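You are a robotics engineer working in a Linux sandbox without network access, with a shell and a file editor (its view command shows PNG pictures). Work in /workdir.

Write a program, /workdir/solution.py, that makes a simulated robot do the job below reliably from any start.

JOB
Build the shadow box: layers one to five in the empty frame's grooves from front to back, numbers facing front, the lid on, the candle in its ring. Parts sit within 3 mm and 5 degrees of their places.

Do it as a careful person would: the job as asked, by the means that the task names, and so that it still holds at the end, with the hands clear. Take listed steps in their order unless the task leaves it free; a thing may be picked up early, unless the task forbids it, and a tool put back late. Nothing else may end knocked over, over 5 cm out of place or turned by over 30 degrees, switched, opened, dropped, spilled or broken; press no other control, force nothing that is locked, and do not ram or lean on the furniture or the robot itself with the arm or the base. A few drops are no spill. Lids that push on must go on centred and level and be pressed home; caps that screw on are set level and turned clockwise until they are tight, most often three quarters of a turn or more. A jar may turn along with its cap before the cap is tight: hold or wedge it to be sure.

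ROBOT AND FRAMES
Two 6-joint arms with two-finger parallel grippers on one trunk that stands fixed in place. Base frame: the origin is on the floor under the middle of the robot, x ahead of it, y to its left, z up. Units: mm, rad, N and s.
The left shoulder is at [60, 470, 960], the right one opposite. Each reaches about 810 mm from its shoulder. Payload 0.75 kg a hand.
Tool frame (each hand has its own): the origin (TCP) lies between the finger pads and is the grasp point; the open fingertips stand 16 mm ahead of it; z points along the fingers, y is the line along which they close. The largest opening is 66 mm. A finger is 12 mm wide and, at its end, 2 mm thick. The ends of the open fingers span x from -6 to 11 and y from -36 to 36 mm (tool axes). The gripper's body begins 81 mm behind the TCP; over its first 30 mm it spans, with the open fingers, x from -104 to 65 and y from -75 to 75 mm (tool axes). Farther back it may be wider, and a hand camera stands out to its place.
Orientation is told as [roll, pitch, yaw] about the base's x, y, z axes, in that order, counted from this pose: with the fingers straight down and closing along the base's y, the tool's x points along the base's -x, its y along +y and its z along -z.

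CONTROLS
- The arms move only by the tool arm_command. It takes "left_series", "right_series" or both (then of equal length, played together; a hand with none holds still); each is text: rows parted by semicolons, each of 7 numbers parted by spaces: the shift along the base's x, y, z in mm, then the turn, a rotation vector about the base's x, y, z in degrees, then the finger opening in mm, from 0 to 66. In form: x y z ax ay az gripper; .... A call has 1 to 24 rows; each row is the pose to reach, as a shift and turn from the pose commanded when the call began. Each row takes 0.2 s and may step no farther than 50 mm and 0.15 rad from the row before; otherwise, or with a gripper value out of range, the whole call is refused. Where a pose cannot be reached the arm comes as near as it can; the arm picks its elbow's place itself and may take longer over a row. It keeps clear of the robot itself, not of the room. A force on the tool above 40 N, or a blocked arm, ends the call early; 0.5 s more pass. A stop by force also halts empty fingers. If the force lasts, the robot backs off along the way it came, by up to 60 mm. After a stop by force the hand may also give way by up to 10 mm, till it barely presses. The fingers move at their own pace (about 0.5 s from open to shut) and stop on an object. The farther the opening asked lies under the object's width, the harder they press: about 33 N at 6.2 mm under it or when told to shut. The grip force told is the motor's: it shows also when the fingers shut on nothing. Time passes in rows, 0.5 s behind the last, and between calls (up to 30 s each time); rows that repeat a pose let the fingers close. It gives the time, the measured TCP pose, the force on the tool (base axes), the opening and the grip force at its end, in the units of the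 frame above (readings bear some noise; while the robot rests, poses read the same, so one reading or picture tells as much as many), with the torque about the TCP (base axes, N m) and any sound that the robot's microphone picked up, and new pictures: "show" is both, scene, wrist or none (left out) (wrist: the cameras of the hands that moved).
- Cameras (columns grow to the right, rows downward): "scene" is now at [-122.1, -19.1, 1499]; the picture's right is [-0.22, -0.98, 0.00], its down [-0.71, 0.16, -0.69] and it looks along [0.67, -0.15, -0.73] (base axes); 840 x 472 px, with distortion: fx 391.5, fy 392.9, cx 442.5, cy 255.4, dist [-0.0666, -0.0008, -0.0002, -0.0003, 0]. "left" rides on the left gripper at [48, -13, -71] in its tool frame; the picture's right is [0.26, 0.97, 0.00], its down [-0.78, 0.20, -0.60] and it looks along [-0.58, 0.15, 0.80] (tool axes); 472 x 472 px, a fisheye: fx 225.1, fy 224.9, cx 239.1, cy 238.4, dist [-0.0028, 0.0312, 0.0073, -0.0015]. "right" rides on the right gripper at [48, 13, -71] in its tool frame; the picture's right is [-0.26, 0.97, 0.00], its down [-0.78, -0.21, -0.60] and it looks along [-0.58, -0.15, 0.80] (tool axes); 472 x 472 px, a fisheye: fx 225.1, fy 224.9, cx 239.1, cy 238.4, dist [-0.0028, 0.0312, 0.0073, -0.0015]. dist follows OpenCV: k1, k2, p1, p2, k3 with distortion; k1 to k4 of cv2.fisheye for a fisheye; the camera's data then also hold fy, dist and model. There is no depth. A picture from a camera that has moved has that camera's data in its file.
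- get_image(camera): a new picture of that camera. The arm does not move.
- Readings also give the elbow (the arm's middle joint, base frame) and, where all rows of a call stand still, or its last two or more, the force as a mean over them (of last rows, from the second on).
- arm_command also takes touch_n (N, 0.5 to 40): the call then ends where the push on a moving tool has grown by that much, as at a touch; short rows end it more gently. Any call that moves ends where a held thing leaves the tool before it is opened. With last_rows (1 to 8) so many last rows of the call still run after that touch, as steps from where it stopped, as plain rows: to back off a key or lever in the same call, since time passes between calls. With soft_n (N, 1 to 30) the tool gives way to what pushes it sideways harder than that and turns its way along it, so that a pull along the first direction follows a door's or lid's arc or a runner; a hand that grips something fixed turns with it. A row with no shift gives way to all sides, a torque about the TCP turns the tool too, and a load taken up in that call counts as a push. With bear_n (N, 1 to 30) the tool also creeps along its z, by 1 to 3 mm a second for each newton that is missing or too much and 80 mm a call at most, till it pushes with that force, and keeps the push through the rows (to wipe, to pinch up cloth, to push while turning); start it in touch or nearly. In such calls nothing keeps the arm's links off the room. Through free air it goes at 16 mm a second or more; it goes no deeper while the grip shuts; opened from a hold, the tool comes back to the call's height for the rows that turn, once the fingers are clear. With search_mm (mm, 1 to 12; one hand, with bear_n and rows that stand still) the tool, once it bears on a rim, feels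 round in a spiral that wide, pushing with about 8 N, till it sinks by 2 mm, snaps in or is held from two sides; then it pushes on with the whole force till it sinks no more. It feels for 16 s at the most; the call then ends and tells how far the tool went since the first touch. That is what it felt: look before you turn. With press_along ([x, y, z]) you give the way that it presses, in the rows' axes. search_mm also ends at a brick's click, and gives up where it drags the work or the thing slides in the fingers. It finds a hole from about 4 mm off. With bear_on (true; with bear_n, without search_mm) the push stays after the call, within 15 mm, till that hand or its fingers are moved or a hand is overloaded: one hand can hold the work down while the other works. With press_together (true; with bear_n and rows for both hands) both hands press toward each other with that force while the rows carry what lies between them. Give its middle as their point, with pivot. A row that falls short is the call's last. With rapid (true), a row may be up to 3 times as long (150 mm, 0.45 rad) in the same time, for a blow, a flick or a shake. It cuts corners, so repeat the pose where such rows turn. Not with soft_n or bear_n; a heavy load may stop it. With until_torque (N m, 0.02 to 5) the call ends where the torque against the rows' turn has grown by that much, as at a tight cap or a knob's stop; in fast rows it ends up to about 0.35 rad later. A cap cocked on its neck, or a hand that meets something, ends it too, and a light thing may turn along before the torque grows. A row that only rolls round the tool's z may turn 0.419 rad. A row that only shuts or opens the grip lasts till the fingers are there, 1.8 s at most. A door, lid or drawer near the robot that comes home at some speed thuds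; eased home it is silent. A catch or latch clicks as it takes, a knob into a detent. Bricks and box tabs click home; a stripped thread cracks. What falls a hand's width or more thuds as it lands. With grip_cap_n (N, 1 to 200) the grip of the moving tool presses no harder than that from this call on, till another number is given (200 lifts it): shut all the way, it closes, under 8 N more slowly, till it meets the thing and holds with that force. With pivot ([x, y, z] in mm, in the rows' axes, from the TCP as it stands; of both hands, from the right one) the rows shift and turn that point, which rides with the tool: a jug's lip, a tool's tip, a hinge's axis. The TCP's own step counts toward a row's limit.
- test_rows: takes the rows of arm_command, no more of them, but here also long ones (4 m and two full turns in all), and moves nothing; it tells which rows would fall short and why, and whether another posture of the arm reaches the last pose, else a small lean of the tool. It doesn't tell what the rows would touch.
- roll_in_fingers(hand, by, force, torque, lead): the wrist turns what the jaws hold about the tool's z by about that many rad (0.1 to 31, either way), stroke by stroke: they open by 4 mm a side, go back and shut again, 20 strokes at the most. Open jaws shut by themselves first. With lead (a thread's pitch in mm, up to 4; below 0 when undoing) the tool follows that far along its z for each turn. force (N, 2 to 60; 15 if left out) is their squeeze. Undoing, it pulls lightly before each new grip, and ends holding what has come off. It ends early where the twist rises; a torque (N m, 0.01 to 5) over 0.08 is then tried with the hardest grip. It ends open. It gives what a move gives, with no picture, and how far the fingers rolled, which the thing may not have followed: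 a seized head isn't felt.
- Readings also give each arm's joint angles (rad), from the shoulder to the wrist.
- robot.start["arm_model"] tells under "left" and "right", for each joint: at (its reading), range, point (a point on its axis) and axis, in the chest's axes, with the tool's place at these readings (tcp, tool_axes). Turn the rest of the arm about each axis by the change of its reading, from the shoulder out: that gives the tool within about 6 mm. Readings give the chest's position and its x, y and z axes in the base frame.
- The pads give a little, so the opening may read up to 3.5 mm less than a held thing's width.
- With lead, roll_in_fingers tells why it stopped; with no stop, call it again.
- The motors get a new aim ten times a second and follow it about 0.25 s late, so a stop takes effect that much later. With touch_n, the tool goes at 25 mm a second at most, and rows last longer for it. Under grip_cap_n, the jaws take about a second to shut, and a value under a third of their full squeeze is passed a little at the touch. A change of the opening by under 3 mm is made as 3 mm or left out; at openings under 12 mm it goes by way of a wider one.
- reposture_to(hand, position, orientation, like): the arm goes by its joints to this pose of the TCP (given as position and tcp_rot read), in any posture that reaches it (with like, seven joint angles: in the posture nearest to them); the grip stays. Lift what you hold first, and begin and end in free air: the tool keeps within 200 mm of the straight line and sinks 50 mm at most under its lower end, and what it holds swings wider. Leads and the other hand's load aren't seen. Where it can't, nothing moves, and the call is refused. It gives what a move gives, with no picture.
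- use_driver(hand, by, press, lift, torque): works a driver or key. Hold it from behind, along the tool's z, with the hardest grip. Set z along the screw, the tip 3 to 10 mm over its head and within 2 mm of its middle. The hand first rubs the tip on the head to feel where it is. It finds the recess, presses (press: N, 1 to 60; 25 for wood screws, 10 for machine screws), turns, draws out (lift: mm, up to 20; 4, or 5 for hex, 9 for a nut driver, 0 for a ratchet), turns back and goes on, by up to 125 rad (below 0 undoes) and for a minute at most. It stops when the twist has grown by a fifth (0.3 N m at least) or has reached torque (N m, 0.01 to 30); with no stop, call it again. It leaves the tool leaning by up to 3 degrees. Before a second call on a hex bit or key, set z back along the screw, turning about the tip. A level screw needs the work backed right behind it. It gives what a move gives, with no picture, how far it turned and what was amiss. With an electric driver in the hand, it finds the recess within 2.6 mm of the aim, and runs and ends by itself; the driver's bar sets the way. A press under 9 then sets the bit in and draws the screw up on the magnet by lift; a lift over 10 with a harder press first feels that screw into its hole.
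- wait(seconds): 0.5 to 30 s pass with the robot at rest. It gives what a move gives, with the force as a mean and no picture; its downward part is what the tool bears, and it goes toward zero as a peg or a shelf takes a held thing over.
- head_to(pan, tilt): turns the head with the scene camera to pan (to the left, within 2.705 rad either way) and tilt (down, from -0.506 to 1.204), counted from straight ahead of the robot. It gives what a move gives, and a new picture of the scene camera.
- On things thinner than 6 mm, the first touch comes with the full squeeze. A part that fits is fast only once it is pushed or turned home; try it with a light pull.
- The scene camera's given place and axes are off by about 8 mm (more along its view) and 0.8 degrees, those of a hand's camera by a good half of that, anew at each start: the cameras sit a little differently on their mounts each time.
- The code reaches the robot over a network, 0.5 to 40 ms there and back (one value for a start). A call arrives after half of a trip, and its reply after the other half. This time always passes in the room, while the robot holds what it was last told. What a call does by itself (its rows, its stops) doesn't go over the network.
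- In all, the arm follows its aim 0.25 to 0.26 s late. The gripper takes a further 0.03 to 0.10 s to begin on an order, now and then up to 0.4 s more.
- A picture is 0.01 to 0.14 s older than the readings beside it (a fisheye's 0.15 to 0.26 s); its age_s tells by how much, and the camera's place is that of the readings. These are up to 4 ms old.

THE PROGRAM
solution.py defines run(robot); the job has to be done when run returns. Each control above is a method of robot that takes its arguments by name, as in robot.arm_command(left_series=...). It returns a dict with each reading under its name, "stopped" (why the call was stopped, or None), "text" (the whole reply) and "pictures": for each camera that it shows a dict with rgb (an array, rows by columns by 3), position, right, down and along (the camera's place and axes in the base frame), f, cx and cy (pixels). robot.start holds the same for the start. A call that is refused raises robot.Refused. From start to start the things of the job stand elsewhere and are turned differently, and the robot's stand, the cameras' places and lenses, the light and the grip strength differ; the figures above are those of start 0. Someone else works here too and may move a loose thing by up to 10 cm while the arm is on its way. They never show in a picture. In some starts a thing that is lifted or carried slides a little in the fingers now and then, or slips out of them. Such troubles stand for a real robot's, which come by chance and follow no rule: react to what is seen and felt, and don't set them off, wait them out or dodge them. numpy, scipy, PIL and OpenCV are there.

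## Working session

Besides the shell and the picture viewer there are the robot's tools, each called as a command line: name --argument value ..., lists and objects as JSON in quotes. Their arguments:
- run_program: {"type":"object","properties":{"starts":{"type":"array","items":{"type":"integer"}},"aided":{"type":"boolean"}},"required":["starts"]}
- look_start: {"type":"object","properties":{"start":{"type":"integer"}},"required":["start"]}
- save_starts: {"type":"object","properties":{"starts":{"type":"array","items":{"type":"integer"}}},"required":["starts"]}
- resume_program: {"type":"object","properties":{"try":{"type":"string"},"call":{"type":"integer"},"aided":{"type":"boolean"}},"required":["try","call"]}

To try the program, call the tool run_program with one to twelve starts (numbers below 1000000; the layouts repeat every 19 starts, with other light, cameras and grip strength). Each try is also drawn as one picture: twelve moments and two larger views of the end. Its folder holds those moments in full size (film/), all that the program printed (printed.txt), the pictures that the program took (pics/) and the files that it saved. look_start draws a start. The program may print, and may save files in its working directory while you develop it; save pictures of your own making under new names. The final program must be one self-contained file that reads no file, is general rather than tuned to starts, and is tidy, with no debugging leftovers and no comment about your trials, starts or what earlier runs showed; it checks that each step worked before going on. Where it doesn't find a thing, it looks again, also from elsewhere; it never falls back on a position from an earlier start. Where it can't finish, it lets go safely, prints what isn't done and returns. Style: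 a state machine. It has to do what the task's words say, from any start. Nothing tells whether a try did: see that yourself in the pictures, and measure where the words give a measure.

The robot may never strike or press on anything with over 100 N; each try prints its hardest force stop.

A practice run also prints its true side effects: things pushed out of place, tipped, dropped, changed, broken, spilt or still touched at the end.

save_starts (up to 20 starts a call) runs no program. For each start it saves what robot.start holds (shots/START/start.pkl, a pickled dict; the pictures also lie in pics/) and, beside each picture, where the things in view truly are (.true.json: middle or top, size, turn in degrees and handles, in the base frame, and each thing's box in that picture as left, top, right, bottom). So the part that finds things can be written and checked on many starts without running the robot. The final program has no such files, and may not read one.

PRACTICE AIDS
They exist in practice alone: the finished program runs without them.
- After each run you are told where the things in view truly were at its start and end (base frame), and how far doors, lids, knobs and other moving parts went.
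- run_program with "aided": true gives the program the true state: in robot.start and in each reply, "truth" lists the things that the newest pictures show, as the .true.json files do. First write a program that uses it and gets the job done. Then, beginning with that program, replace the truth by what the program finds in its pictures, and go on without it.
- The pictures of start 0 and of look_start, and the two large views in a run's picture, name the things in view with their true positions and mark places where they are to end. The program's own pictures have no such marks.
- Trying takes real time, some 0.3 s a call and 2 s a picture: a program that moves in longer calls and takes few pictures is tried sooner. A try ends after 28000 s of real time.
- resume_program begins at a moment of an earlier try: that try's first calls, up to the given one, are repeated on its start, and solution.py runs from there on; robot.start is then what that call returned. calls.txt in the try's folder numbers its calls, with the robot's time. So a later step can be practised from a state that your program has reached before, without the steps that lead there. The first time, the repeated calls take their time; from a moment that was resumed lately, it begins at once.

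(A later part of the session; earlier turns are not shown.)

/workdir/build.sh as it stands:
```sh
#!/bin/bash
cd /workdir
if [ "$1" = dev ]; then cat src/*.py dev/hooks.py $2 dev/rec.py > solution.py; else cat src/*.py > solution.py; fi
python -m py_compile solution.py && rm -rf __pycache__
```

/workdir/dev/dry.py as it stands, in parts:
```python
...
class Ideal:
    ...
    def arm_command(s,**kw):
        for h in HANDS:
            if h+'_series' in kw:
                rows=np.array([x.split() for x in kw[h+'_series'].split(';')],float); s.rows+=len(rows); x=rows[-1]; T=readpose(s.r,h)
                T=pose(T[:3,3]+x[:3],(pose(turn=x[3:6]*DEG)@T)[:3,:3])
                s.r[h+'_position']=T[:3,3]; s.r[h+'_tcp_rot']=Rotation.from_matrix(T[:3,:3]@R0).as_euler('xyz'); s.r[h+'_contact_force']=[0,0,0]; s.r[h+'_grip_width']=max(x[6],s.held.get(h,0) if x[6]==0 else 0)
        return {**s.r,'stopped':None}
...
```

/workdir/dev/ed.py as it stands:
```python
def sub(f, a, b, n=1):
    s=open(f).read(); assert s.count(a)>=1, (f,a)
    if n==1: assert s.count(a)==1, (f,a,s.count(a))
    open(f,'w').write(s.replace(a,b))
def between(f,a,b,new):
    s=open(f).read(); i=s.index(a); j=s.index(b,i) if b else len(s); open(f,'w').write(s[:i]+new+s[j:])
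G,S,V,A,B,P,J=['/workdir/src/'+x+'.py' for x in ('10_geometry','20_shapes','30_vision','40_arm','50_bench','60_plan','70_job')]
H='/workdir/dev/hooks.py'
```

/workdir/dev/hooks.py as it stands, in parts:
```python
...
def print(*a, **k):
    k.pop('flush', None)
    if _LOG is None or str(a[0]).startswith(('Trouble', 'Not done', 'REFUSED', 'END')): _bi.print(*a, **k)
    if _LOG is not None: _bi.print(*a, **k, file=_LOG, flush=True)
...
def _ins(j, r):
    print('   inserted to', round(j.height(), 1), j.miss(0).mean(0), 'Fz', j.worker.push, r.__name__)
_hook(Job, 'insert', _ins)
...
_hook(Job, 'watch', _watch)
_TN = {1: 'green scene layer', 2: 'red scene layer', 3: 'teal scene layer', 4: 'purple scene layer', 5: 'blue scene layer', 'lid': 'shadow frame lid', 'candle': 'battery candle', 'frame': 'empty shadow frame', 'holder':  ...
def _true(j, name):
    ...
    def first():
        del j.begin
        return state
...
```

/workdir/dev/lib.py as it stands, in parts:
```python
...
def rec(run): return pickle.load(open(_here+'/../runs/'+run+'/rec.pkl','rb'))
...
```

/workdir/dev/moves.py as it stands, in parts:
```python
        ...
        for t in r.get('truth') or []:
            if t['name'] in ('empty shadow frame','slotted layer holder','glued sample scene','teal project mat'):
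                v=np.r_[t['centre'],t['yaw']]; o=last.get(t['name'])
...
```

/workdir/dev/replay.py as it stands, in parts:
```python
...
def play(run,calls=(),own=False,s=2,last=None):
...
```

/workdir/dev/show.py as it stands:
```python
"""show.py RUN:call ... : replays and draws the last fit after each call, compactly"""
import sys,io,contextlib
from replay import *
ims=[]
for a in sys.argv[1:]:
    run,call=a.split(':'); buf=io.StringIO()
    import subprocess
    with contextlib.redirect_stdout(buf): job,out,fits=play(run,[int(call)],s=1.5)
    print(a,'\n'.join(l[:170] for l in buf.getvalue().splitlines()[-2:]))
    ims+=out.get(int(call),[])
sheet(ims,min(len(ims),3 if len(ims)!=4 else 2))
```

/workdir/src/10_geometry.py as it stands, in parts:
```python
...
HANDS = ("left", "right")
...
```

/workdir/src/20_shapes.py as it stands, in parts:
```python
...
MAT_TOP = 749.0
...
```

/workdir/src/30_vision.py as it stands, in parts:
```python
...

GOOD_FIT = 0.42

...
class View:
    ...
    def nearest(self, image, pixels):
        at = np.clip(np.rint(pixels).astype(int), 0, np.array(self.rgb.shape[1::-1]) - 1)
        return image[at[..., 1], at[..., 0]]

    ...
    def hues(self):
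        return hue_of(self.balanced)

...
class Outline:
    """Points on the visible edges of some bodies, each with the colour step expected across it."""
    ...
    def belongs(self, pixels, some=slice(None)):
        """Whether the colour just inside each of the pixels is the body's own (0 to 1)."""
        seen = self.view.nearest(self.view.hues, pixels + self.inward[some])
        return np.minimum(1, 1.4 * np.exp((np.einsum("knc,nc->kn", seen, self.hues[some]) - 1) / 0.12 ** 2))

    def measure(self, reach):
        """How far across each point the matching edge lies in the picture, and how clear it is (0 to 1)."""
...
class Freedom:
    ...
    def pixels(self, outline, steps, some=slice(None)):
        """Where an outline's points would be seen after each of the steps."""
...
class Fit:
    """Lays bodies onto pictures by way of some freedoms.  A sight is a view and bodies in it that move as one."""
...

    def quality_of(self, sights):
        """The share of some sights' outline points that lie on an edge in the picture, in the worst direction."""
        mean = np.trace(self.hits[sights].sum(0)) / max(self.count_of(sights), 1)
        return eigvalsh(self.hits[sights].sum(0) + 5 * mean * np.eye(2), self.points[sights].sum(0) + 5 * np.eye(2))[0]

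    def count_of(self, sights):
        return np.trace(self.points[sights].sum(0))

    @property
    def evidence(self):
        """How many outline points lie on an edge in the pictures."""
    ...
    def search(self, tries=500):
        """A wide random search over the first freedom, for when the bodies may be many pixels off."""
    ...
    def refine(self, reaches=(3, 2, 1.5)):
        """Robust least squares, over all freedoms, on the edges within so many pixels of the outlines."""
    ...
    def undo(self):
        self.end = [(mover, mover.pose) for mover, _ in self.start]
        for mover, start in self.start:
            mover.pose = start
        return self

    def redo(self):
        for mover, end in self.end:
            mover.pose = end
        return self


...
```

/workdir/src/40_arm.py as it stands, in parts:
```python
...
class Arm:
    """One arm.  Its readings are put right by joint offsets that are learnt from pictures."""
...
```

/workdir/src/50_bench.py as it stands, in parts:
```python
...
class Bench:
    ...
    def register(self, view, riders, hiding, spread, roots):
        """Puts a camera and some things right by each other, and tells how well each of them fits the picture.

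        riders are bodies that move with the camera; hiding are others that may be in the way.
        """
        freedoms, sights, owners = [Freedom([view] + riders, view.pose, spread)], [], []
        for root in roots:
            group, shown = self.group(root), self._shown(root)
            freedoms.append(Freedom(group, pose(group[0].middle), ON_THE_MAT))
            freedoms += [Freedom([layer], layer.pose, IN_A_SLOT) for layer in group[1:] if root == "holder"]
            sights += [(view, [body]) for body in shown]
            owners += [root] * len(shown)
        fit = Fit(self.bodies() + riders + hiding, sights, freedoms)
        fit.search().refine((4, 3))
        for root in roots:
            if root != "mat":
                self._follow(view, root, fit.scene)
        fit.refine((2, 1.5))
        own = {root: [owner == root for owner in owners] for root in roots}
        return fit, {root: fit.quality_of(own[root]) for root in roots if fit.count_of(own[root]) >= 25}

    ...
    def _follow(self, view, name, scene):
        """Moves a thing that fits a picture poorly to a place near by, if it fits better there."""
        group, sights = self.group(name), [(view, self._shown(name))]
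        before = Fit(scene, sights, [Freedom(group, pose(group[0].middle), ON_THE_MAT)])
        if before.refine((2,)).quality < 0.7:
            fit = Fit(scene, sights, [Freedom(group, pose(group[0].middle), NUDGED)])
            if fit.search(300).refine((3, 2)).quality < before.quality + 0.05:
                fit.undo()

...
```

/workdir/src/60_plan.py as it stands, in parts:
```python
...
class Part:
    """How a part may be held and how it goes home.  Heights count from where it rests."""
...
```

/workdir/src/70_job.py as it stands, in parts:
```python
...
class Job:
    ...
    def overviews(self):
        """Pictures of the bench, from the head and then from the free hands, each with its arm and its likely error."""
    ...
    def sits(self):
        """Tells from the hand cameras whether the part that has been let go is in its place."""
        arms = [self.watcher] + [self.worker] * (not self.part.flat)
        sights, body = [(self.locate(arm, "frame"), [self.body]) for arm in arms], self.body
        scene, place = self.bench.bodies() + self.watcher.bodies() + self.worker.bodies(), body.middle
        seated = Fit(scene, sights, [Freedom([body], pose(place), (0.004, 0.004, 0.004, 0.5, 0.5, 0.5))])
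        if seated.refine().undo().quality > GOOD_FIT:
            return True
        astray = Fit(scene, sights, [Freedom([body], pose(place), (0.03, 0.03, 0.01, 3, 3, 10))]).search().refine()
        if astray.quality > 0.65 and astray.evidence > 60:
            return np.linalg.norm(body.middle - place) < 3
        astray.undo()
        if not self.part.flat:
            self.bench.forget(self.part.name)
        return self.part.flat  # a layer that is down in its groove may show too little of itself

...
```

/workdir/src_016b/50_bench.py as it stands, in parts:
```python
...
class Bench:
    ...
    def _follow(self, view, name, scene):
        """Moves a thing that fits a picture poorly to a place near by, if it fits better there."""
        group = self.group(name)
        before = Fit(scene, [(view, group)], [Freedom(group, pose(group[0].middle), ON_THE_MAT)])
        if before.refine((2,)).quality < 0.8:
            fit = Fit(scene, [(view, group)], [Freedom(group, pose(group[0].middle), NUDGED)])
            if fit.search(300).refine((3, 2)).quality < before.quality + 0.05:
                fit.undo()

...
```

```bash
cd /workdir/dev && python - <<'E'
from ed import *
between(V,'    def quality_of(self','    def count_of','''    def quality_of(self, sights):
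        """The share of the outline points of some sights that lie on an edge in the picture."""
        return np.trace(self.hits[sights].sum(0)) / max(self.count_of(sights), 1)

    def weakest_of(self, sights):
        """That share for the direction in which it is least; it is low for a box that has slid along itself."""
        prior = 5 * np.eye(2)
        return eigvalsh(self.hits[sights].sum(0) + self.quality_of(sights) * prior, self.points[sights].sum(0) + prior)[0]

''')
sub(B,'{root: fit.quality_of(own[root])','{root: fit.weakest_of(own[root])')
sub(B,'.quality < 0.7:','.quality < 0.8:')
sub(V,'GOOD_FIT = 0.42','GOOD_FIT = 0.4')
sub(J,'if seated.refine().undo().quality > GOOD_FIT:','if seated.refine().undo().weakest_of(range(len(arms))) > GOOD_FIT:')
sub(J,'if astray.quality > 0.65 and','if astray.quality > 0.75 and')
E
cd .. && ./build.sh dev && cd dev && export OMP_NUM_THREADS=1 && (python t33.py check sits 0 > /tmp/a0 & python t33.py check sits 1 > /tmp/a1; wait) 2>&1 | tail -5; grep -hv "sits True" /tmp/a0 /tmp/a1; grep -h "|" /tmp/a0 /tmp/a1 | awk -F'|' '{split($2,a," "); if (a[2]>30) print}';  (python dry.py 0 3 13 1 2 8 11 12 & python dry.py 6 7 16 18 9 14; wait) 2>&1 | cut -c1-60
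```

```text
016_start7 106 2 0.65     sits True ev 18 q 0.30 n 61 [0.1 0.3 0. ] | ev 42 q 0.43 n 97 [ 1.5 -0.4  7.9]
017_start30 153 3 0.92     sits True ev 30 q 0.48 n 63 [-0.1  0.5  0.3] | ev 34 q 0.52 n 66 [0.8 0.4 1.4]
016_start3 214 4 0.84     sits True ev 25 q 0.62 n 39 [ 0.2 -0.5  0.6] | ev 32 q 0.82 n 38 [-0.4 -1.9  1.5]
016_start6 110 2 0.70     sits True ev 29 q 0.44 n 66 [ 0.1 -0.7  0.1] | ev 35 q 0.56 n 64 [ 2.2 -1.   1.3]
016_start18 305 4 0.85     sits True ev 17 q 0.40 n 42 [-0.5 -0.1  0.5] | ev 33 q 0.93 n 35 [-1.  -2.   1.9]
6 yaw -89 ok 12s rows 2336 1:l-35/9(0s) [az-12 el46 d199] 2:
0 yaw -64 ok 12s rows 2240 1:l40/9(0s) [az15 el46 d200] 2:l4
3 yaw 133 ok 12s rows 2426 1:r-35/9(0s) [az7 el25 d234] 2:r-
7 yaw -90 ok 13s rows 2416 1:l-35/9(0s) [az-11 el46 d199] 2:
13 yaw -89 ok 15s rows 2446 1:l-30/9(0s) [az-1 el36 d197] 2:
1 yaw -90 ok 15s rows 2073 1:l15/9(0s) [az171 el23 d214] 2:l
16 yaw -90 ok 37s rows 2607 1:l-0/9(0s) [az0 el25 d234] 2:l5
2 yaw -173 ok 17s rows 2057 1:l-0/9(0s) [az-168 el23 d214] 2
18 yaw -171 ok 15s rows 2498 1:r-40/9(0s) [az-10 el46 d239] 
8 yaw -89 ok 25s rows 2286 1:l-0/9(0s) [az20 el45 d240] 2:l-
9 yaw -90 ok 26s rows 2377 1:l-5/9(0s) [az11 el45 d289] 2:l-
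11 yaw -91 ok 18s rows 2153 1:l5/9(0s) [az12 el25 d234] 2:l1
14 yaw 148 ok 15s rows 2143 1:l-20/9(0s) [az-169 el42 d215] 
12 yaw -89 ok 17s rows 2189 1:l10/9(0s) [az160 el33 d214] 2:
```

```bash
cd /workdir && ./build.sh dev
cat > dev/sumup.py <<'E'
"""sumup.py NNN : end state by truth, troubles, slides, weakest fits"""
from lib import *
import sys,re
TN={1:'green scene layer',2:'red scene layer',3:'teal scene layer',4:'purple scene layer',5:'blue scene layer','lid':'shadow frame lid','candle':'battery candle'}
for d in sorted(glob.glob(f'../runs/{sys.argv[1]}_start*'),key=lambda d:int(d.split('start')[1])):
    L=open(d+'/log.txt').read().splitlines(); R=rec(d.split('/')[-1]); notes=[]; last=None; name=''
    for l in L:
        if '] lift' in l: last=None; name=l.split()[-1]
        m=re.search(r'hold \[(.*?)\] \[(.*?)\]',l)
        if m:
            v=[float(x) for x in (m[1]+' '+m[2]).split()][:5]
            if last and max(abs(a-b) for a,b in zip(v,last))>3 or not last and max(map(abs,v))>4.5: notes.append(f'slide {name}{l.split()[0]}{v}')
            last=v
        if 'inserted' in l and 'align' in l: notes.append('retry '+name+l[11:60])
        if l.startswith('Trouble'): notes.append(l[13:70])
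    seen={}; first={}
    for n,k,r in R:
        if not isinstance(r,str):
            for t in r.get('truth') or []: seen[t['name']]=t; first.setdefault(t['name'],t)
    mv=' '.join('%s %.0f'%(n.split()[-1],np.linalg.norm(np.subtract(seen[n]['centre'],first[n]['centre']))) for n in ('empty shadow frame','slotted layer holder','glued sample scene') if n in seen)
    wq=[min(eval(m)[2:]) for m in re.findall(r'watch q (\[.*?\])','\n'.join(L))]
    push=max(max(abs(r[h+'_contact_force'][2]) for h in HANDS) for n,k,r in R if not isinstance(r,str) and 'left_contact_force' in r)
    print(d.split('start')[1],len(R),'calls moved:',mv,'minq',min(wq,default=0),'Fz',push,'|',' ; '.join(notes))
E
```

```text
(no output)
```

run_program --starts '[20,30,31,33,34,36,39,40,42,43]' --aided true

```text
start 20: the program ran to its end; ended at 751 s after 309 calls; force stops 0; side effects: none; picture: runs/018_start20/film.png
truly, at the start (base frame, mm): empty shadow frame middle [290.0, -68.0, 802.0], turned -90.0 degrees; green scene layer middle [300.0, 117.0, 813.0], turned -90.0 degrees; red scene layer middle [360.0, 118.0, 813.0], turned -90.0 degrees; teal scene layer middle [240.0, 117.0, 813.0], turned -90.0 degrees; purple scene layer middle [330.0, 117.0, 813.0], turned -90.0 degrees; blue scene layer middle [264.0, 117.0, 813.0], turned -90.0 degrees; shadow frame lid middle [258.0, -245.0, 775.0], turned -90.0 degrees; battery candle middle [344.0, -248.0, 793.0], turned -52.0 degrees; slotted layer holder middle [297.0, 117.0, 760.0], turned -90.0 degrees; card scrap middle [480.0, 150.0, 741.0], turned -170.0 degrees; teal project mat middle [298.0, -108.0, 744.0], turned -90.0 degrees; card blank middle [520.0, -50.0, 741.0], turned -86.0 degrees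; ink cube middle [590.0, 170.0, 755.0], turned -100.0 degrees; card blank middle [510.0, 310.0, 741.0], turned -91.0 degrees; glued sample scene middle [340.0, -420.0, 825.0], turned -90.0 degrees; rubber stamp middle [490.0, -290.0, 753.0], turned -84.0 degrees
truly, at the end (base frame, mm): empty shadow frame middle [291.0, -68.0, 802.0], turned -89.0 degrees; green scene layer middle [247.0, -69.0, 817.0], turned -89.0 degrees; red scene layer middle [257.0, -69.0, 817.0], turned -89.0 degrees; teal scene layer middle [267.0, -69.0, 817.0], turned -89.0 degrees; shadow frame lid middle [266.0, -68.0, 874.0], turned -89.0 degrees; battery candle middle [325.0, -67.0, 805.0], turned -39.0 degrees; glued sample scene middle [340.0, -420.0, 825.0], turned -90.0 degrees; envelope middle [510.0, -440.0, 741.0], turned -88.0 degrees; card blank middle [510.0, 470.0, 741.0], turned -88.0 degrees; powdered card middle [520.0, -620.0, 741.0], turned -92.0 degrees; rubber stamp middle [490.0, -290.0, 753.0], turned -84.0 degrees; card scrap middle [520.0, 640.0, 741.0], turned -80.0 degrees; card blank middle [510.0, 310.0, 741.0], turned -91.0 degrees
truly, parts that move: stamp platform lid turns from 0 (shut) to 168 (open) degrees: -0.8 at the start, -0.8 to -0.8 on the way, -0.8 at the end
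END 310 calls

start 30: the program ran to its end; ended at 868 s after 334 calls; force stops 0; side effects: none; picture: runs/018_start30/film.png
truly, at the start (base frame, mm): empty shadow frame middle [294.0, -28.0, 802.0], turned -91.0 degrees; green scene layer middle [307.0, 157.0, 813.0], turned -91.0 degrees; red scene layer middle [367.0, 156.0, 813.0], turned -91.0 degrees; teal scene layer middle [247.0, 158.0, 813.0], turned -91.0 degrees; purple scene layer middle [337.0, 157.0, 813.0], turned -91.0 degrees; blue scene layer middle [271.0, 157.0, 813.0], turned -91.0 degrees; shadow frame lid middle [260.0, -205.0, 775.0], turned -91.0 degrees; battery candle middle [360.0, -189.0, 793.0], turned 179.0 degrees; slotted layer holder middle [304.0, 157.0, 760.0], turned -91.0 degrees; card scrap middle [480.0, 200.0, 741.0], turned -170.0 degrees; teal project mat middle [302.0, -68.0, 744.0], turned -91.0 degrees; glued sample scene middle [339.0, -380.0, 825.0], turned -91.0 degrees; ink cube middle [590.0, 220.0, 755.0], turned -100.0 degrees; card blank middle [520.0, 0.0, 741.0], turned -86.0 degrees; card blank middle [510.0, 360.0, 741.0], turned -91.0 degrees; rubber stamp middle [490.0, -240.0, 753.0], turned -84.0 degrees
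truly, at the end (base frame, mm): empty shadow frame middle [294.0, -28.0, 802.0], turned -91.0 degrees; green scene layer middle [251.0, -27.0, 817.0], turned -91.0 degrees; red scene layer middle [261.0, -28.0, 817.0], turned -91.0 degrees; teal scene layer middle [271.0, -28.0, 817.0], turned -91.0 degrees; shadow frame lid middle [270.0, -27.0, 874.0], turned 90.0 degrees; battery candle middle [328.0, -28.0, 805.0], turned 65.0 degrees; glued sample scene middle [339.0, -380.0, 825.0], turned -91.0 degrees; card blank middle [510.0, 520.0, 741.0], turned -88.0 degrees; envelope middle [510.0, -390.0, 741.0], turned -88.0 degrees; card blank middle [510.0, 360.0, 741.0], turned -91.0 degrees; powdered card middle [520.0, -570.0, 741.0], turned -92.0 degrees; card scrap middle [520.0, 690.0, 741.0], turned -80.0 degrees
END 335 calls

start 31: the program ran to its end; ended at 802 s after 325 calls; force stops 0; side effects: none; picture: runs/018_start31/film.png
truly, at the start (base frame, mm): empty shadow frame middle [290.0, -35.0, 802.0], turned -89.0 degrees; green scene layer middle [298.0, 150.0, 813.0], turned -89.0 degrees; red scene layer middle [358.0, 151.0, 813.0], turned -89.0 degrees; teal scene layer middle [238.0, 149.0, 813.0], turned -89.0 degrees; purple scene layer middle [328.0, 150.0, 813.0], turned -89.0 degrees; blue scene layer middle [262.0, 149.0, 813.0], turned -89.0 degrees; shadow frame lid middle [260.0, -213.0, 775.0], turned -89.0 degrees; battery candle middle [360.0, -194.0, 793.0], turned -179.0 degrees; slotted layer holder middle [295.0, 150.0, 760.0], turned -89.0 degrees; teal project mat middle [298.0, -75.0, 744.0], turned -89.0 degrees; glued sample scene middle [344.0, -386.0, 825.0], turned -89.0 degrees;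 rubber stamp middle [490.0, -240.0, 753.0], turned -84.0 degrees; card scrap middle [480.0, 200.0, 741.0], turned -170.0 degrees; rubber stamp middle [550.0, -170.0, 753.0], turned -90.0 degrees; card blank middle [520.0, 0.0, 741.0], turned -86.0 degrees; ink cube middle [590.0, 220.0, 755.0], turned -100.0 degrees
truly, at the end (base frame, mm): empty shadow frame middle [290.0, -35.0, 802.0], turned -89.0 degrees; green scene layer middle [247.0, -35.0, 817.0], turned -89.0 degrees; red scene layer middle [257.0, -36.0, 817.0], turned -89.0 degrees; teal scene layer middle [267.0, -36.0, 817.0], turned -89.0 degrees; shadow frame lid middle [266.0, -35.0, 874.0], turned -89.0 degrees; battery candle middle [324.0, -35.0, 805.0], turned -7.0 degrees; glued sample scene middle [344.0, -386.0, 825.0], turned -89.0 degrees; card blank middle [510.0, 520.0, 741.0], turned -88.0 degrees; card blank middle [510.0, 360.0, 741.0], turned -91.0 degrees; powdered card middle [520.0, -570.0, 741.0], turned -92.0 degrees; envelope middle [510.0, -390.0, 741.0], turned -88.0 degrees; card scrap middle [520.0, 690.0, 741.0], turned -80.0 degrees; slotted layer holder middle [295.0, 149.0, 760.0], turned -89.0 degrees
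END 326 calls

start 33: the program ran to its end; ended at 837 s after 345 calls; force stops 0; side effects: none; picture: runs/018_start33/film.png
truly, at the start (base frame, mm): empty shadow frame middle [341.0, 6.0, 802.0], turned 148.0 degrees; green scene layer middle [353.0, 183.0, 813.0], turned -90.0 degrees; red scene layer middle [413.0, 184.0, 813.0], turned -90.0 degrees; teal scene layer middle [293.0, 183.0, 813.0], turned -90.0 degrees; purple scene layer middle [383.0, 184.0, 813.0], turned -90.0 degrees; blue scene layer middle [317.0, 183.0, 813.0], turned -90.0 degrees; shadow frame lid middle [312.0, -179.0, 775.0], turned -90.0 degrees; battery candle middle [412.0, -161.0, 793.0], turned -180.0 degrees; teal project mat middle [351.0, -42.0, 744.0], turned -90.0 degrees; slotted layer holder middle [350.0, 183.0, 760.0], turned -90.0 degrees; rubber stamp middle [540.0, -190.0, 753.0], turned -84.0 degrees; glued sample scene middle [394.0, -353.0, 825.0], turned -90.0 degrees; rubber stamp middle [600.0, -120.0, 753.0], turned -90.0 degrees; card blank middle [570.0, 50.0, 741.0], turned -86.0 degrees; card scrap middle [530.0, 250.0, 741.0], turned -170.0 degrees; envelope middle [560.0, -340.0, 741.0], turned -88.0 degrees
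truly, at the end (base frame, mm): empty shadow frame middle [341.0, 6.0, 802.0], turned 148.0 degrees; shadow frame lid middle [355.0, 27.0, 874.0], turned -32.0 degrees; battery candle middle [322.0, -24.0, 805.0], turned -57.0 degrees; glued sample scene middle [394.0, -353.0, 825.0], turned -90.0 degrees; card blank middle [560.0, 570.0, 741.0], turned -88.0 degrees; powdered card middle [570.0, -520.0, 741.0], turned -92.0 degrees; card blank middle [560.0, 410.0, 741.0], turned -91.0 degrees; slotted layer holder middle [350.0, 184.0, 760.0], turned -90.0 degrees; envelope middle [560.0, -340.0, 741.0], turned -88.0 degrees
END 346 calls

start 34: the program ran to its end; ended at 773 s after 306 calls; force stops 0; side effects: none; picture: runs/018_start34/film.png
truly, at the start (base frame, mm): empty shadow frame middle [316.0, -7.0, 802.0], turned 136.0 degrees; green scene layer middle [347.0, 162.0, 813.0], turned -90.0 degrees; red scene layer middle [407.0, 162.0, 813.0], turned -90.0 degrees; teal scene layer middle [287.0, 163.0, 813.0], turned -90.0 degrees; purple scene layer middle [377.0, 162.0, 813.0], turned -90.0 degrees; blue scene layer middle [312.0, 162.0, 813.0], turned -90.0 degrees; shadow frame lid middle [302.0, -200.0, 775.0], turned -90.0 degrees; battery candle middle [402.0, -183.0, 793.0], turned 180.0 degrees; teal project mat middle [343.0, -63.0, 744.0], turned -90.0 degrees; glued sample scene middle [382.0, -375.0, 825.0], turned -90.0 degrees; rubber stamp middle [540.0, -190.0, 753.0], turned -84.0 degrees; slotted layer holder middle [344.0, 162.0, 760.0], turned -90.0 degrees; rubber stamp middle [600.0, -120.0, 753.0], turned -90.0 degrees; card blank middle [570.0, 50.0, 741.0], turned -86.0 degrees; envelope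 middle [560.0, -340.0, 741.0], turned -88.0 degrees
truly, at the end (base frame, mm): empty shadow frame middle [316.0, -7.0, 802.0], turned 136.0 degrees; green scene layer middle [347.0, 24.0, 817.0], turned 136.0 degrees; red scene layer middle [340.0, 17.0, 817.0], turned 136.0 degrees; teal scene layer middle [332.0, 11.0, 817.0], turned 136.0 degrees; purple scene layer middle [325.0, 4.0, 817.0], turned 136.0 degrees; blue scene layer middle [311.0, 163.0, 813.0], turned -90.0 degrees; shadow frame lid middle [302.0, -200.0, 775.0], turned -90.0 degrees; battery candle middle [402.0, -183.0, 793.0], turned 180.0 degrees; glued sample scene middle [382.0, -375.0, 825.0], turned -90.0 degrees; powdered card middle [570.0, -520.0, 741.0], turned -92.0 degrees; card blank middle [560.0, 570.0, 741.0], turned -88.0 degrees; card blank middle [560.0, 410.0, 741.0], turned -91.0 degrees; envelope middle [560.0, -340.0, 741.0], turned -88.0 degrees
Trouble with layer 5: the holder is not where it was
Trouble with layer 5: the holder is not where it was
Trouble with layer 5: the holder is not where it was
Trouble with layer 5: the holder is not where it was
Trouble with layer 5: the holder is not where it was
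Trouble with layer 5: the holder is not where it was
Trouble with layer 5: the holder is not where it was
Trouble with layer 5: the holder is not where it was
Trouble with layer 5: the holder is not where it was
Not done: layer 5, the lid, the candle
END 307 calls

start 36: the program ran to its end; ended at 839 s after 331 calls; force stops 0; side effects: none; picture: runs/018_start36/film.png
truly, at the start (base frame, mm): empty shadow frame middle [296.0, -17.0, 802.0], turned 94.0 degrees; green scene layer middle [352.0, 179.0, 813.0], turned -91.0 degrees; red scene layer middle [412.0, 178.0, 813.0], turned -91.0 degrees; teal scene layer middle [292.0, 180.0, 813.0], turned -91.0 degrees; purple scene layer middle [382.0, 178.0, 813.0], turned -91.0 degrees; blue scene layer middle [317.0, 179.0, 813.0], turned -91.0 degrees; shadow frame lid middle [303.0, -182.0, 775.0], turned -91.0 degrees; battery candle middle [403.0, -167.0, 793.0], turned 179.0 degrees; teal project mat middle [345.0, -46.0, 744.0], turned -91.0 degrees; slotted layer holder middle [349.0, 179.0, 760.0], turned -91.0 degrees; glued sample scene middle [380.0, -359.0, 825.0], turned -91.0 degrees; rubber stamp middle [540.0, -240.0, 753.0], turned -84.0 degrees; card blank middle [570.0, 0.0, 741.0], turned -86.0 degrees; rubber stamp middle [600.0, -170.0, 753.0], turned -90.0 degrees; card scrap middle [530.0, 200.0, 741.0], turned -170.0 degrees; card blank middle [560.0, 360.0, 741.0], turned -91.0 degrees
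truly, at the end (base frame, mm): empty shadow frame middle [296.0, -17.0, 802.0], turned 94.0 degrees; shadow frame lid middle [321.0, -15.0, 874.0], turned -86.0 degrees; battery candle middle [262.0, -20.0, 805.0], turned 169.0 degrees; glued sample scene middle [380.0, -359.0, 825.0], turned -91.0 degrees; card blank middle [560.0, 520.0, 741.0], turned -88.0 degrees; slotted layer holder middle [349.0, 179.0, 760.0], turned -91.0 degrees; envelope middle [560.0, -390.0, 741.0], turned -88.0 degrees; card blank middle [560.0, 360.0, 741.0], turned -91.0 degrees; powdered card middle [570.0, -570.0, 741.0], turned -92.0 degrees
END 332 calls

start 39: the program ran to its end; ended at 736 s after 311 calls; force stops 0; side effects: none; picture: runs/018_start39/film.png
truly, at the start (base frame, mm): empty shadow frame middle [290.0, -68.0, 802.0], turned -90.0 degrees; green scene layer middle [300.0, 117.0, 813.0], turned -90.0 degrees; red scene layer middle [360.0, 118.0, 813.0], turned -90.0 degrees; teal scene layer middle [240.0, 117.0, 813.0], turned -90.0 degrees; purple scene layer middle [330.0, 118.0, 813.0], turned -90.0 degrees; blue scene layer middle [264.0, 117.0, 813.0], turned -90.0 degrees; shadow frame lid middle [259.0, -245.0, 775.0], turned -90.0 degrees; battery candle middle [345.0, -247.0, 793.0], turned -52.0 degrees; slotted layer holder middle [297.0, 117.0, 760.0], turned -90.0 degrees; teal project mat middle [298.0, -108.0, 744.0], turned -90.0 degrees; card scrap middle [480.0, 150.0, 741.0], turned -170.0 degrees; glued sample scene middle [340.0, -419.0, 825.0], turned -90.0 degrees; rubber stamp middle [490.0, -290.0, 753.0], turned -84.0 degrees; card blank middle [520.0, -50.0, 741.0], turned -86.0 degrees; rubber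 stamp middle [550.0, -220.0, 753.0], turned -90.0 degrees; ink cube middle [590.0, 170.0, 755.0], turned -100.0 degrees
truly, at the end (base frame, mm): empty shadow frame middle [290.0, -67.0, 802.0], turned -90.0 degrees; green scene layer middle [247.0, -68.0, 817.0], turned -90.0 degrees; red scene layer middle [257.0, -68.0, 817.0], turned -90.0 degrees; teal scene layer middle [267.0, -67.0, 817.0], turned -90.0 degrees; shadow frame lid middle [266.0, -68.0, 874.0], turned -89.0 degrees; battery candle middle [324.0, -68.0, 805.0], turned -146.0 degrees; glued sample scene middle [340.0, -419.0, 825.0], turned -90.0 degrees; card blank middle [510.0, 470.0, 741.0], turned -88.0 degrees; envelope middle [510.0, -440.0, 741.0], turned -88.0 degrees; card blank middle [510.0, 310.0, 741.0], turned -91.0 degrees; powdered card middle [520.0, -620.0, 741.0], turned -92.0 degrees; card scrap middle [520.0, 640.0, 741.0], turned -80.0 degrees; rubber stamp middle [490.0, -290.0, 753.0], turned -84.0 degrees
truly, parts that move: stamp platform lid turns from 0 (shut) to 168 (open) degrees: -0.8 at the start, -0.8 to -0.8 on the way, -0.8 at the end
END 312 calls

start 40: the program ran to its end; ended at 762 s after 321 calls; force stops 0; side effects: none; picture: runs/018_start40/film.png
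truly, at the start (base frame, mm): empty shadow frame middle [296.0, 96.0, 802.0], turned -173.0 degrees; green scene layer middle [301.0, 243.0, 813.0], turned -91.0 degrees; red scene layer middle [361.0, 242.0, 813.0], turned -91.0 degrees; teal scene layer middle [241.0, 244.0, 813.0], turned -91.0 degrees; purple scene layer middle [331.0, 243.0, 813.0], turned -91.0 degrees; blue scene layer middle [266.0, 243.0, 813.0], turned -91.0 degrees; shadow frame lid middle [255.0, -119.0, 775.0], turned -91.0 degrees; battery candle middle [342.0, -112.0, 793.0], turned -163.0 degrees; teal project mat middle [296.0, 18.0, 744.0], turned -91.0 degrees; slotted layer holder middle [298.0, 243.0, 760.0], turned -91.0 degrees; rubber stamp middle [490.0, -140.0, 753.0], turned -84.0 degrees; card scrap middle [480.0, 300.0, 741.0], turned -170.0 degrees; rubber stamp middle [550.0, -70.0, 753.0], turned -90.0 degrees; card blank middle [520.0, 100.0, 741.0], turned -86.0 degrees; glued sample scene middle [333.0, -294.0, 825.0], turned -91.0 degrees; ink cube middle [590.0, 320.0, 755.0], turned -100.0 degrees
truly, at the end (base frame, mm): empty shadow frame middle [296.0, 96.0, 802.0], turned -173.0 degrees; shadow frame lid middle [294.0, 119.0, 874.0], turned 7.0 degrees; battery candle middle [299.0, 61.0, 805.0], turned -8.0 degrees; glued sample scene middle [333.0, -294.0, 825.0], turned -91.0 degrees; slotted layer holder middle [298.0, 243.0, 760.0], turned -91.0 degrees; card blank middle [510.0, 460.0, 741.0], turned -91.0 degrees; powdered card middle [520.0, -470.0, 741.0], turned -92.0 degrees; card blank middle [510.0, 620.0, 741.0], turned -88.0 degrees; card scrap middle [480.0, 300.0, 741.0], turned -170.0 degrees; card base middle [520.0, -640.0,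 741.0], turned -87.0 degrees; envelope middle [510.0, -290.0, 741.0], turned -88.0 degrees
END 322 calls

start 42: the program ran to its end; ended at 796 s after 320 calls; force stops 0; side effects: none; picture: runs/018_start42/film.png
truly, at the start (base frame, mm): empty shadow frame middle [369.0, 41.0, 802.0], turned 99.0 degrees; green scene layer middle [401.0, 212.0, 813.0], turned -91.0 degrees; red scene layer middle [461.0, 211.0, 813.0], turned -91.0 degrees; teal scene layer middle [341.0, 212.0, 813.0], turned -91.0 degrees; purple scene layer middle [431.0, 211.0, 813.0], turned -91.0 degrees; blue scene layer middle [366.0, 212.0, 813.0], turned -91.0 degrees; shadow frame lid middle [354.0, -150.0, 775.0], turned -91.0 degrees; battery candle middle [455.0, -134.0, 793.0], turned 179.0 degrees; teal project mat middle [396.0, -13.0, 744.0], turned -91.0 degrees; slotted layer holder middle [398.0, 212.0, 760.0], turned -91.0 degrees; glued sample scene middle [433.0, -326.0, 825.0], turned -91.0 degrees; rubber stamp middle [590.0, -190.0, 753.0], turned -84.0 degrees; card blank middle [620.0, 50.0, 741.0], turned -86.0 degrees; rubber stamp middle [650.0, -120.0, 753.0], turned -90.0 degrees; card scrap middle [580.0, 250.0, 741.0], turned -170.0 degrees
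truly, at the end (base frame, mm): empty shadow frame middle [369.0, 41.0, 802.0], turned 99.0 degrees; shadow frame lid middle [393.0, 46.0, 874.0], turned -81.0 degrees; battery candle middle [335.0, 36.0, 805.0], turned -171.0 degrees; glued sample scene middle [433.0, -326.0, 825.0], turned -91.0 degrees; slotted layer holder middle [398.0, 212.0, 760.0], turned -91.0 degrees
END 321 calls

start 43: the program ran to its end; ended at 741 s after 320 calls; force stops 0; side effects: none; picture: runs/018_start43/film.png
truly, at the start (base frame, mm): empty shadow frame middle [342.0, 28.0, 802.0], turned 164.0 degrees; green scene layer middle [351.0, 215.0, 813.0], turned -90.0 degrees; red scene layer middle [411.0, 215.0, 813.0], turned -90.0 degrees; teal scene layer middle [291.0, 215.0, 813.0], turned -90.0 degrees; purple scene layer middle [381.0, 215.0, 813.0], turned -90.0 degrees; blue scene layer middle [315.0, 215.0, 813.0], turned -90.0 degrees; shadow frame lid middle [308.0, -147.0, 775.0], turned -90.0 degrees; battery candle middle [421.0, -131.0, 793.0], turned 1.0 degrees; teal project mat middle [348.0, -10.0, 744.0], turned -90.0 degrees; glued sample scene middle [388.0, -322.0, 825.0], turned -90.0 degrees; rubber stamp middle [540.0, -190.0, 753.0], turned -84.0 degrees; slotted layer holder middle [348.0, 215.0, 760.0], turned -90.0 degrees; rubber stamp middle [600.0, -120.0, 753.0], turned -90.0 degrees; card blank middle [570.0, 50.0, 741.0], turned -86.0 degrees; envelope middle [560.0, -340.0, 741.0], turned -88.0 degrees; card scrap middle [530.0, 250.0, 741.0], turned -170.0 degrees
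truly, at the end (base frame, mm): empty shadow frame middle [342.0, 28.0, 802.0], turned 164.0 degrees; shadow frame lid middle [349.0, 51.0, 874.0], turned -16.0 degrees; battery candle middle [332.0, -5.0, 805.0], turned 11.0 degrees; glued sample scene middle [388.0, -322.0, 825.0], turned -90.0 degrees; slotted layer holder middle [348.0, 215.0, 760.0], turned -90.0 degrees; card blank middle [560.0, 570.0, 741.0], turned -88.0 degrees; card blank middle [560.0, 410.0, 741.0], turned -91.0 degrees; powdered card middle [570.0, -520.0, 741.0], turned -92.0 degrees; envelope middle [560.0, -340.0, 741.0], turned -88.0 degrees
END 321 calls
```

```bash
cd /workdir/dev && export OMP_NUM_THREADS=1 && python sumup.py 018 | cut -c1-330; grep -m2 -B6 -A1 "^Trouble" ../runs/018_start34/log.txt | cut -c1-140; k=$(grep -m1 -A1 "^Trouble" ../runs/018_start34/log.txt | grep -o "^\[[0-9]*" | tr -d '['); python show.py 018_start34:$k | tail -1; grep -h "reg " ../runs/018_*/log.txt | grep -o "holder [0-9.]*" | sort | awk '{print int($2*10)}' | uniq -c | tr '\n' ' '
```

```text
20 310 calls moved: frame 1 holder 0 scene 0 minq 72 Fz 4.8 | 
30 335 calls moved: frame 0 holder 1 scene 0 minq 70 Fz 12.1 | 
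31 326 calls moved: frame 0 holder 1 scene 0 minq 71 Fz 11.2 | 
33 346 calls moved: frame 0 holder 1 scene 0 minq 21 Fz 11.5 | retry candle to 36.2 [-0.8  1.3 36.2] Fz -3.7 align ; retry candle to 38.1 [-0.9  0.6 38.1] Fz -3.8 align
34 307 calls moved: frame 0 holder 1 scene 0 minq 71 Fz 7.2 | layer 5: the holder is not where it was ; layer 5: the holder is not where it was ; layer 5: the holder is not where it was ; layer 5: the holder is not where it was ; layer 5: the holder is not where it was ; layer 5: the holder is not where it was ; layer 5: the hol
36 332 calls moved: frame 0 holder 0 scene 0 minq 53 Fz 11.6 | 
39 312 calls moved: frame 1 holder 0 scene 0 minq 75 Fz 10.2 | 
40 322 calls moved: frame 0 holder 0 scene 0 minq 55 Fz 8.1 | 
42 321 calls moved: frame 0 holder 0 scene 0 minq 47 Fz 9.3 | 
43 321 calls moved: frame 0 holder 0 scene 0 minq 42 Fz 8.6 | retry 4 to 128.7 [  0.3   2.4 128.7] Fz -2.6 align
   [208] tool-grip [-1.4  2.7 72. ] [-0.7 -1.6  0.7]
[208 63s] grasp 5
      settle x2 left [ 0.3  0.3 -0.8] Fz 2.2
   reg mat 0.92 frame 0.93 holder 0.36 cam [ 0.1 -0.3 -0.4  1.   0.7  0.4]
   reg mat 0.89 frame 0.92 holder 0.35 cam [ 0.1 -0.3 -0.5  1.3  0.9  0.6]
   reg mat 0.94 frame 0.92 holder 0.36 cam [ 0.1 -0.3 -0.5  1.4  0.9  0.6]
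Trouble with layer 5: the holder is not where it was
[211 65s] back_off 5
--
   [219] tool-grip [-2.3  2.9 73.3] [-1.2 -1.9  0.6]
[219 68s] grasp 5
      settle x2 left [-1.   1.9  0.6] Fz 1.7
   reg mat 0.96 frame 0.95 holder 0.37 cam [ 0.1 -0.1 -0.5  1.3  0.9  0.6]
   reg mat 0.98 frame 0.93 holder 0.37 cam [ 0.1 -0.1 -0.5  1.4  0.9  0.7]
   reg mat 0.95 frame 0.95 holder 0.37 cam [ 0.1 -0.1 -0.5  1.5  1.   0.8]
Trouble with layer 5: the holder is not where it was
[222 70s] back_off 5
[211 3s] back_off 5
      1 1       1 2      25 3      21 4      34 5      44 6      85 7     121 8      58 9      11 10 
```

View /workdir/v/a.png

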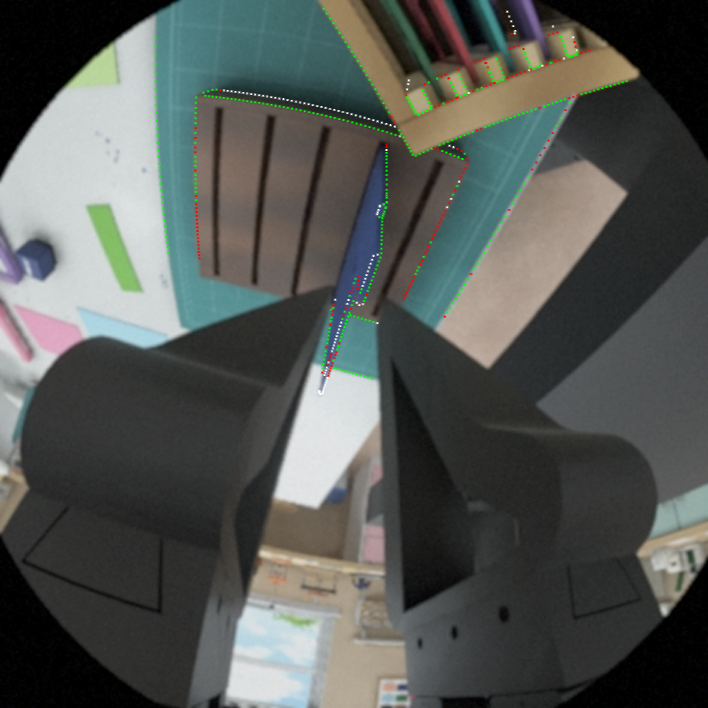

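```bash
cd /workdir/dev && export OMP_NUM_THREADS=1 && sed -i "s/^RUNS17=/RUNS18=['018_start%d'%i for i in (20,30,31,33,34,36,39,40,42,43)]; RUNS17=/" data.py && cat > t36.py <<'E'
"""colour profiles across bottom edges"""
from replay import *
import io,contextlib
for a in sys.argv[1:]:
    run,call,name=a.split(':')
    with contextlib.redirect_stdout(io.StringIO()): job,out,fits=play(run,[int(call)],s=1.5)
    f=fits[int(call)]; v=f.sights[0][0]; b=job.bench.things[name]; f.redo()
    o=Outline(v,f.scene,[b]); low=np.flatnonzero(o.points[:,2]<MAT_TOP+1); off,w=o.measure(1.5); own=o.belongs(o.pixels[None])[0]
    print(a,len(low),'w %.2f own %.2f off %.2f'%(w[low].mean(),own[low].mean(),np.median(off[low])),'sure',o.sureness[low].mean(),'step',(o.step[low[len(low)//2]]*100).round(),'hue',o.hues[low[0]]*100)
    for t in (-2,-1,-.5,0,.5,1,2): print('   ',t*2,np.median(v.nearest(v.balanced,o.pixels[low]+t*o.inward[low]),0).round(),end='')
    print()
E
python t36.py 018_start34:211:holder 017_start30:279:lid 018_start34:208:holder
```

```text
018_start34:211:holder 48 w 0.06 own 0.94 off -1.75 sure 1.0 step [-15. -68. -71.] hue [38.1 65.6 65.1]
    -4 [39. 36. 32.]    -2 [27. 29. 27.]    -1.0 [24. 29. 27.]    0 [21. 28. 26.]    1.0 [19. 28. 27.]    2 [18. 31. 30.]    4 [21. 37. 37.]
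017_start30:279:lid 89 w 0.38 own 1.00 off -1.50 sure 1.0 step [ 50. -43. -75.] hue [38.1 65.6 65.1]
    -4 [107.  88.  66.]    -2 [96. 86. 72.]    -1.0 [90. 86. 75.]    0 [75. 81. 75.]    1.0 [60. 75. 73.]    2 [50. 72. 75.]    4 [46. 75. 81.]
018_start34:208:holder 48 w 0.27 own 0.90 off -0.95 sure 1.0 step [-15. -68. -71.] hue [38.1 65.6 65.1]
    -4 [36. 35. 31.]    -2 [24. 29. 28.]    -1.0 [20. 28. 27.]    0 [18. 29. 29.]    1.0 [18. 32. 32.]    2 [20. 36. 36.]    4 [25. 44. 44.]
```

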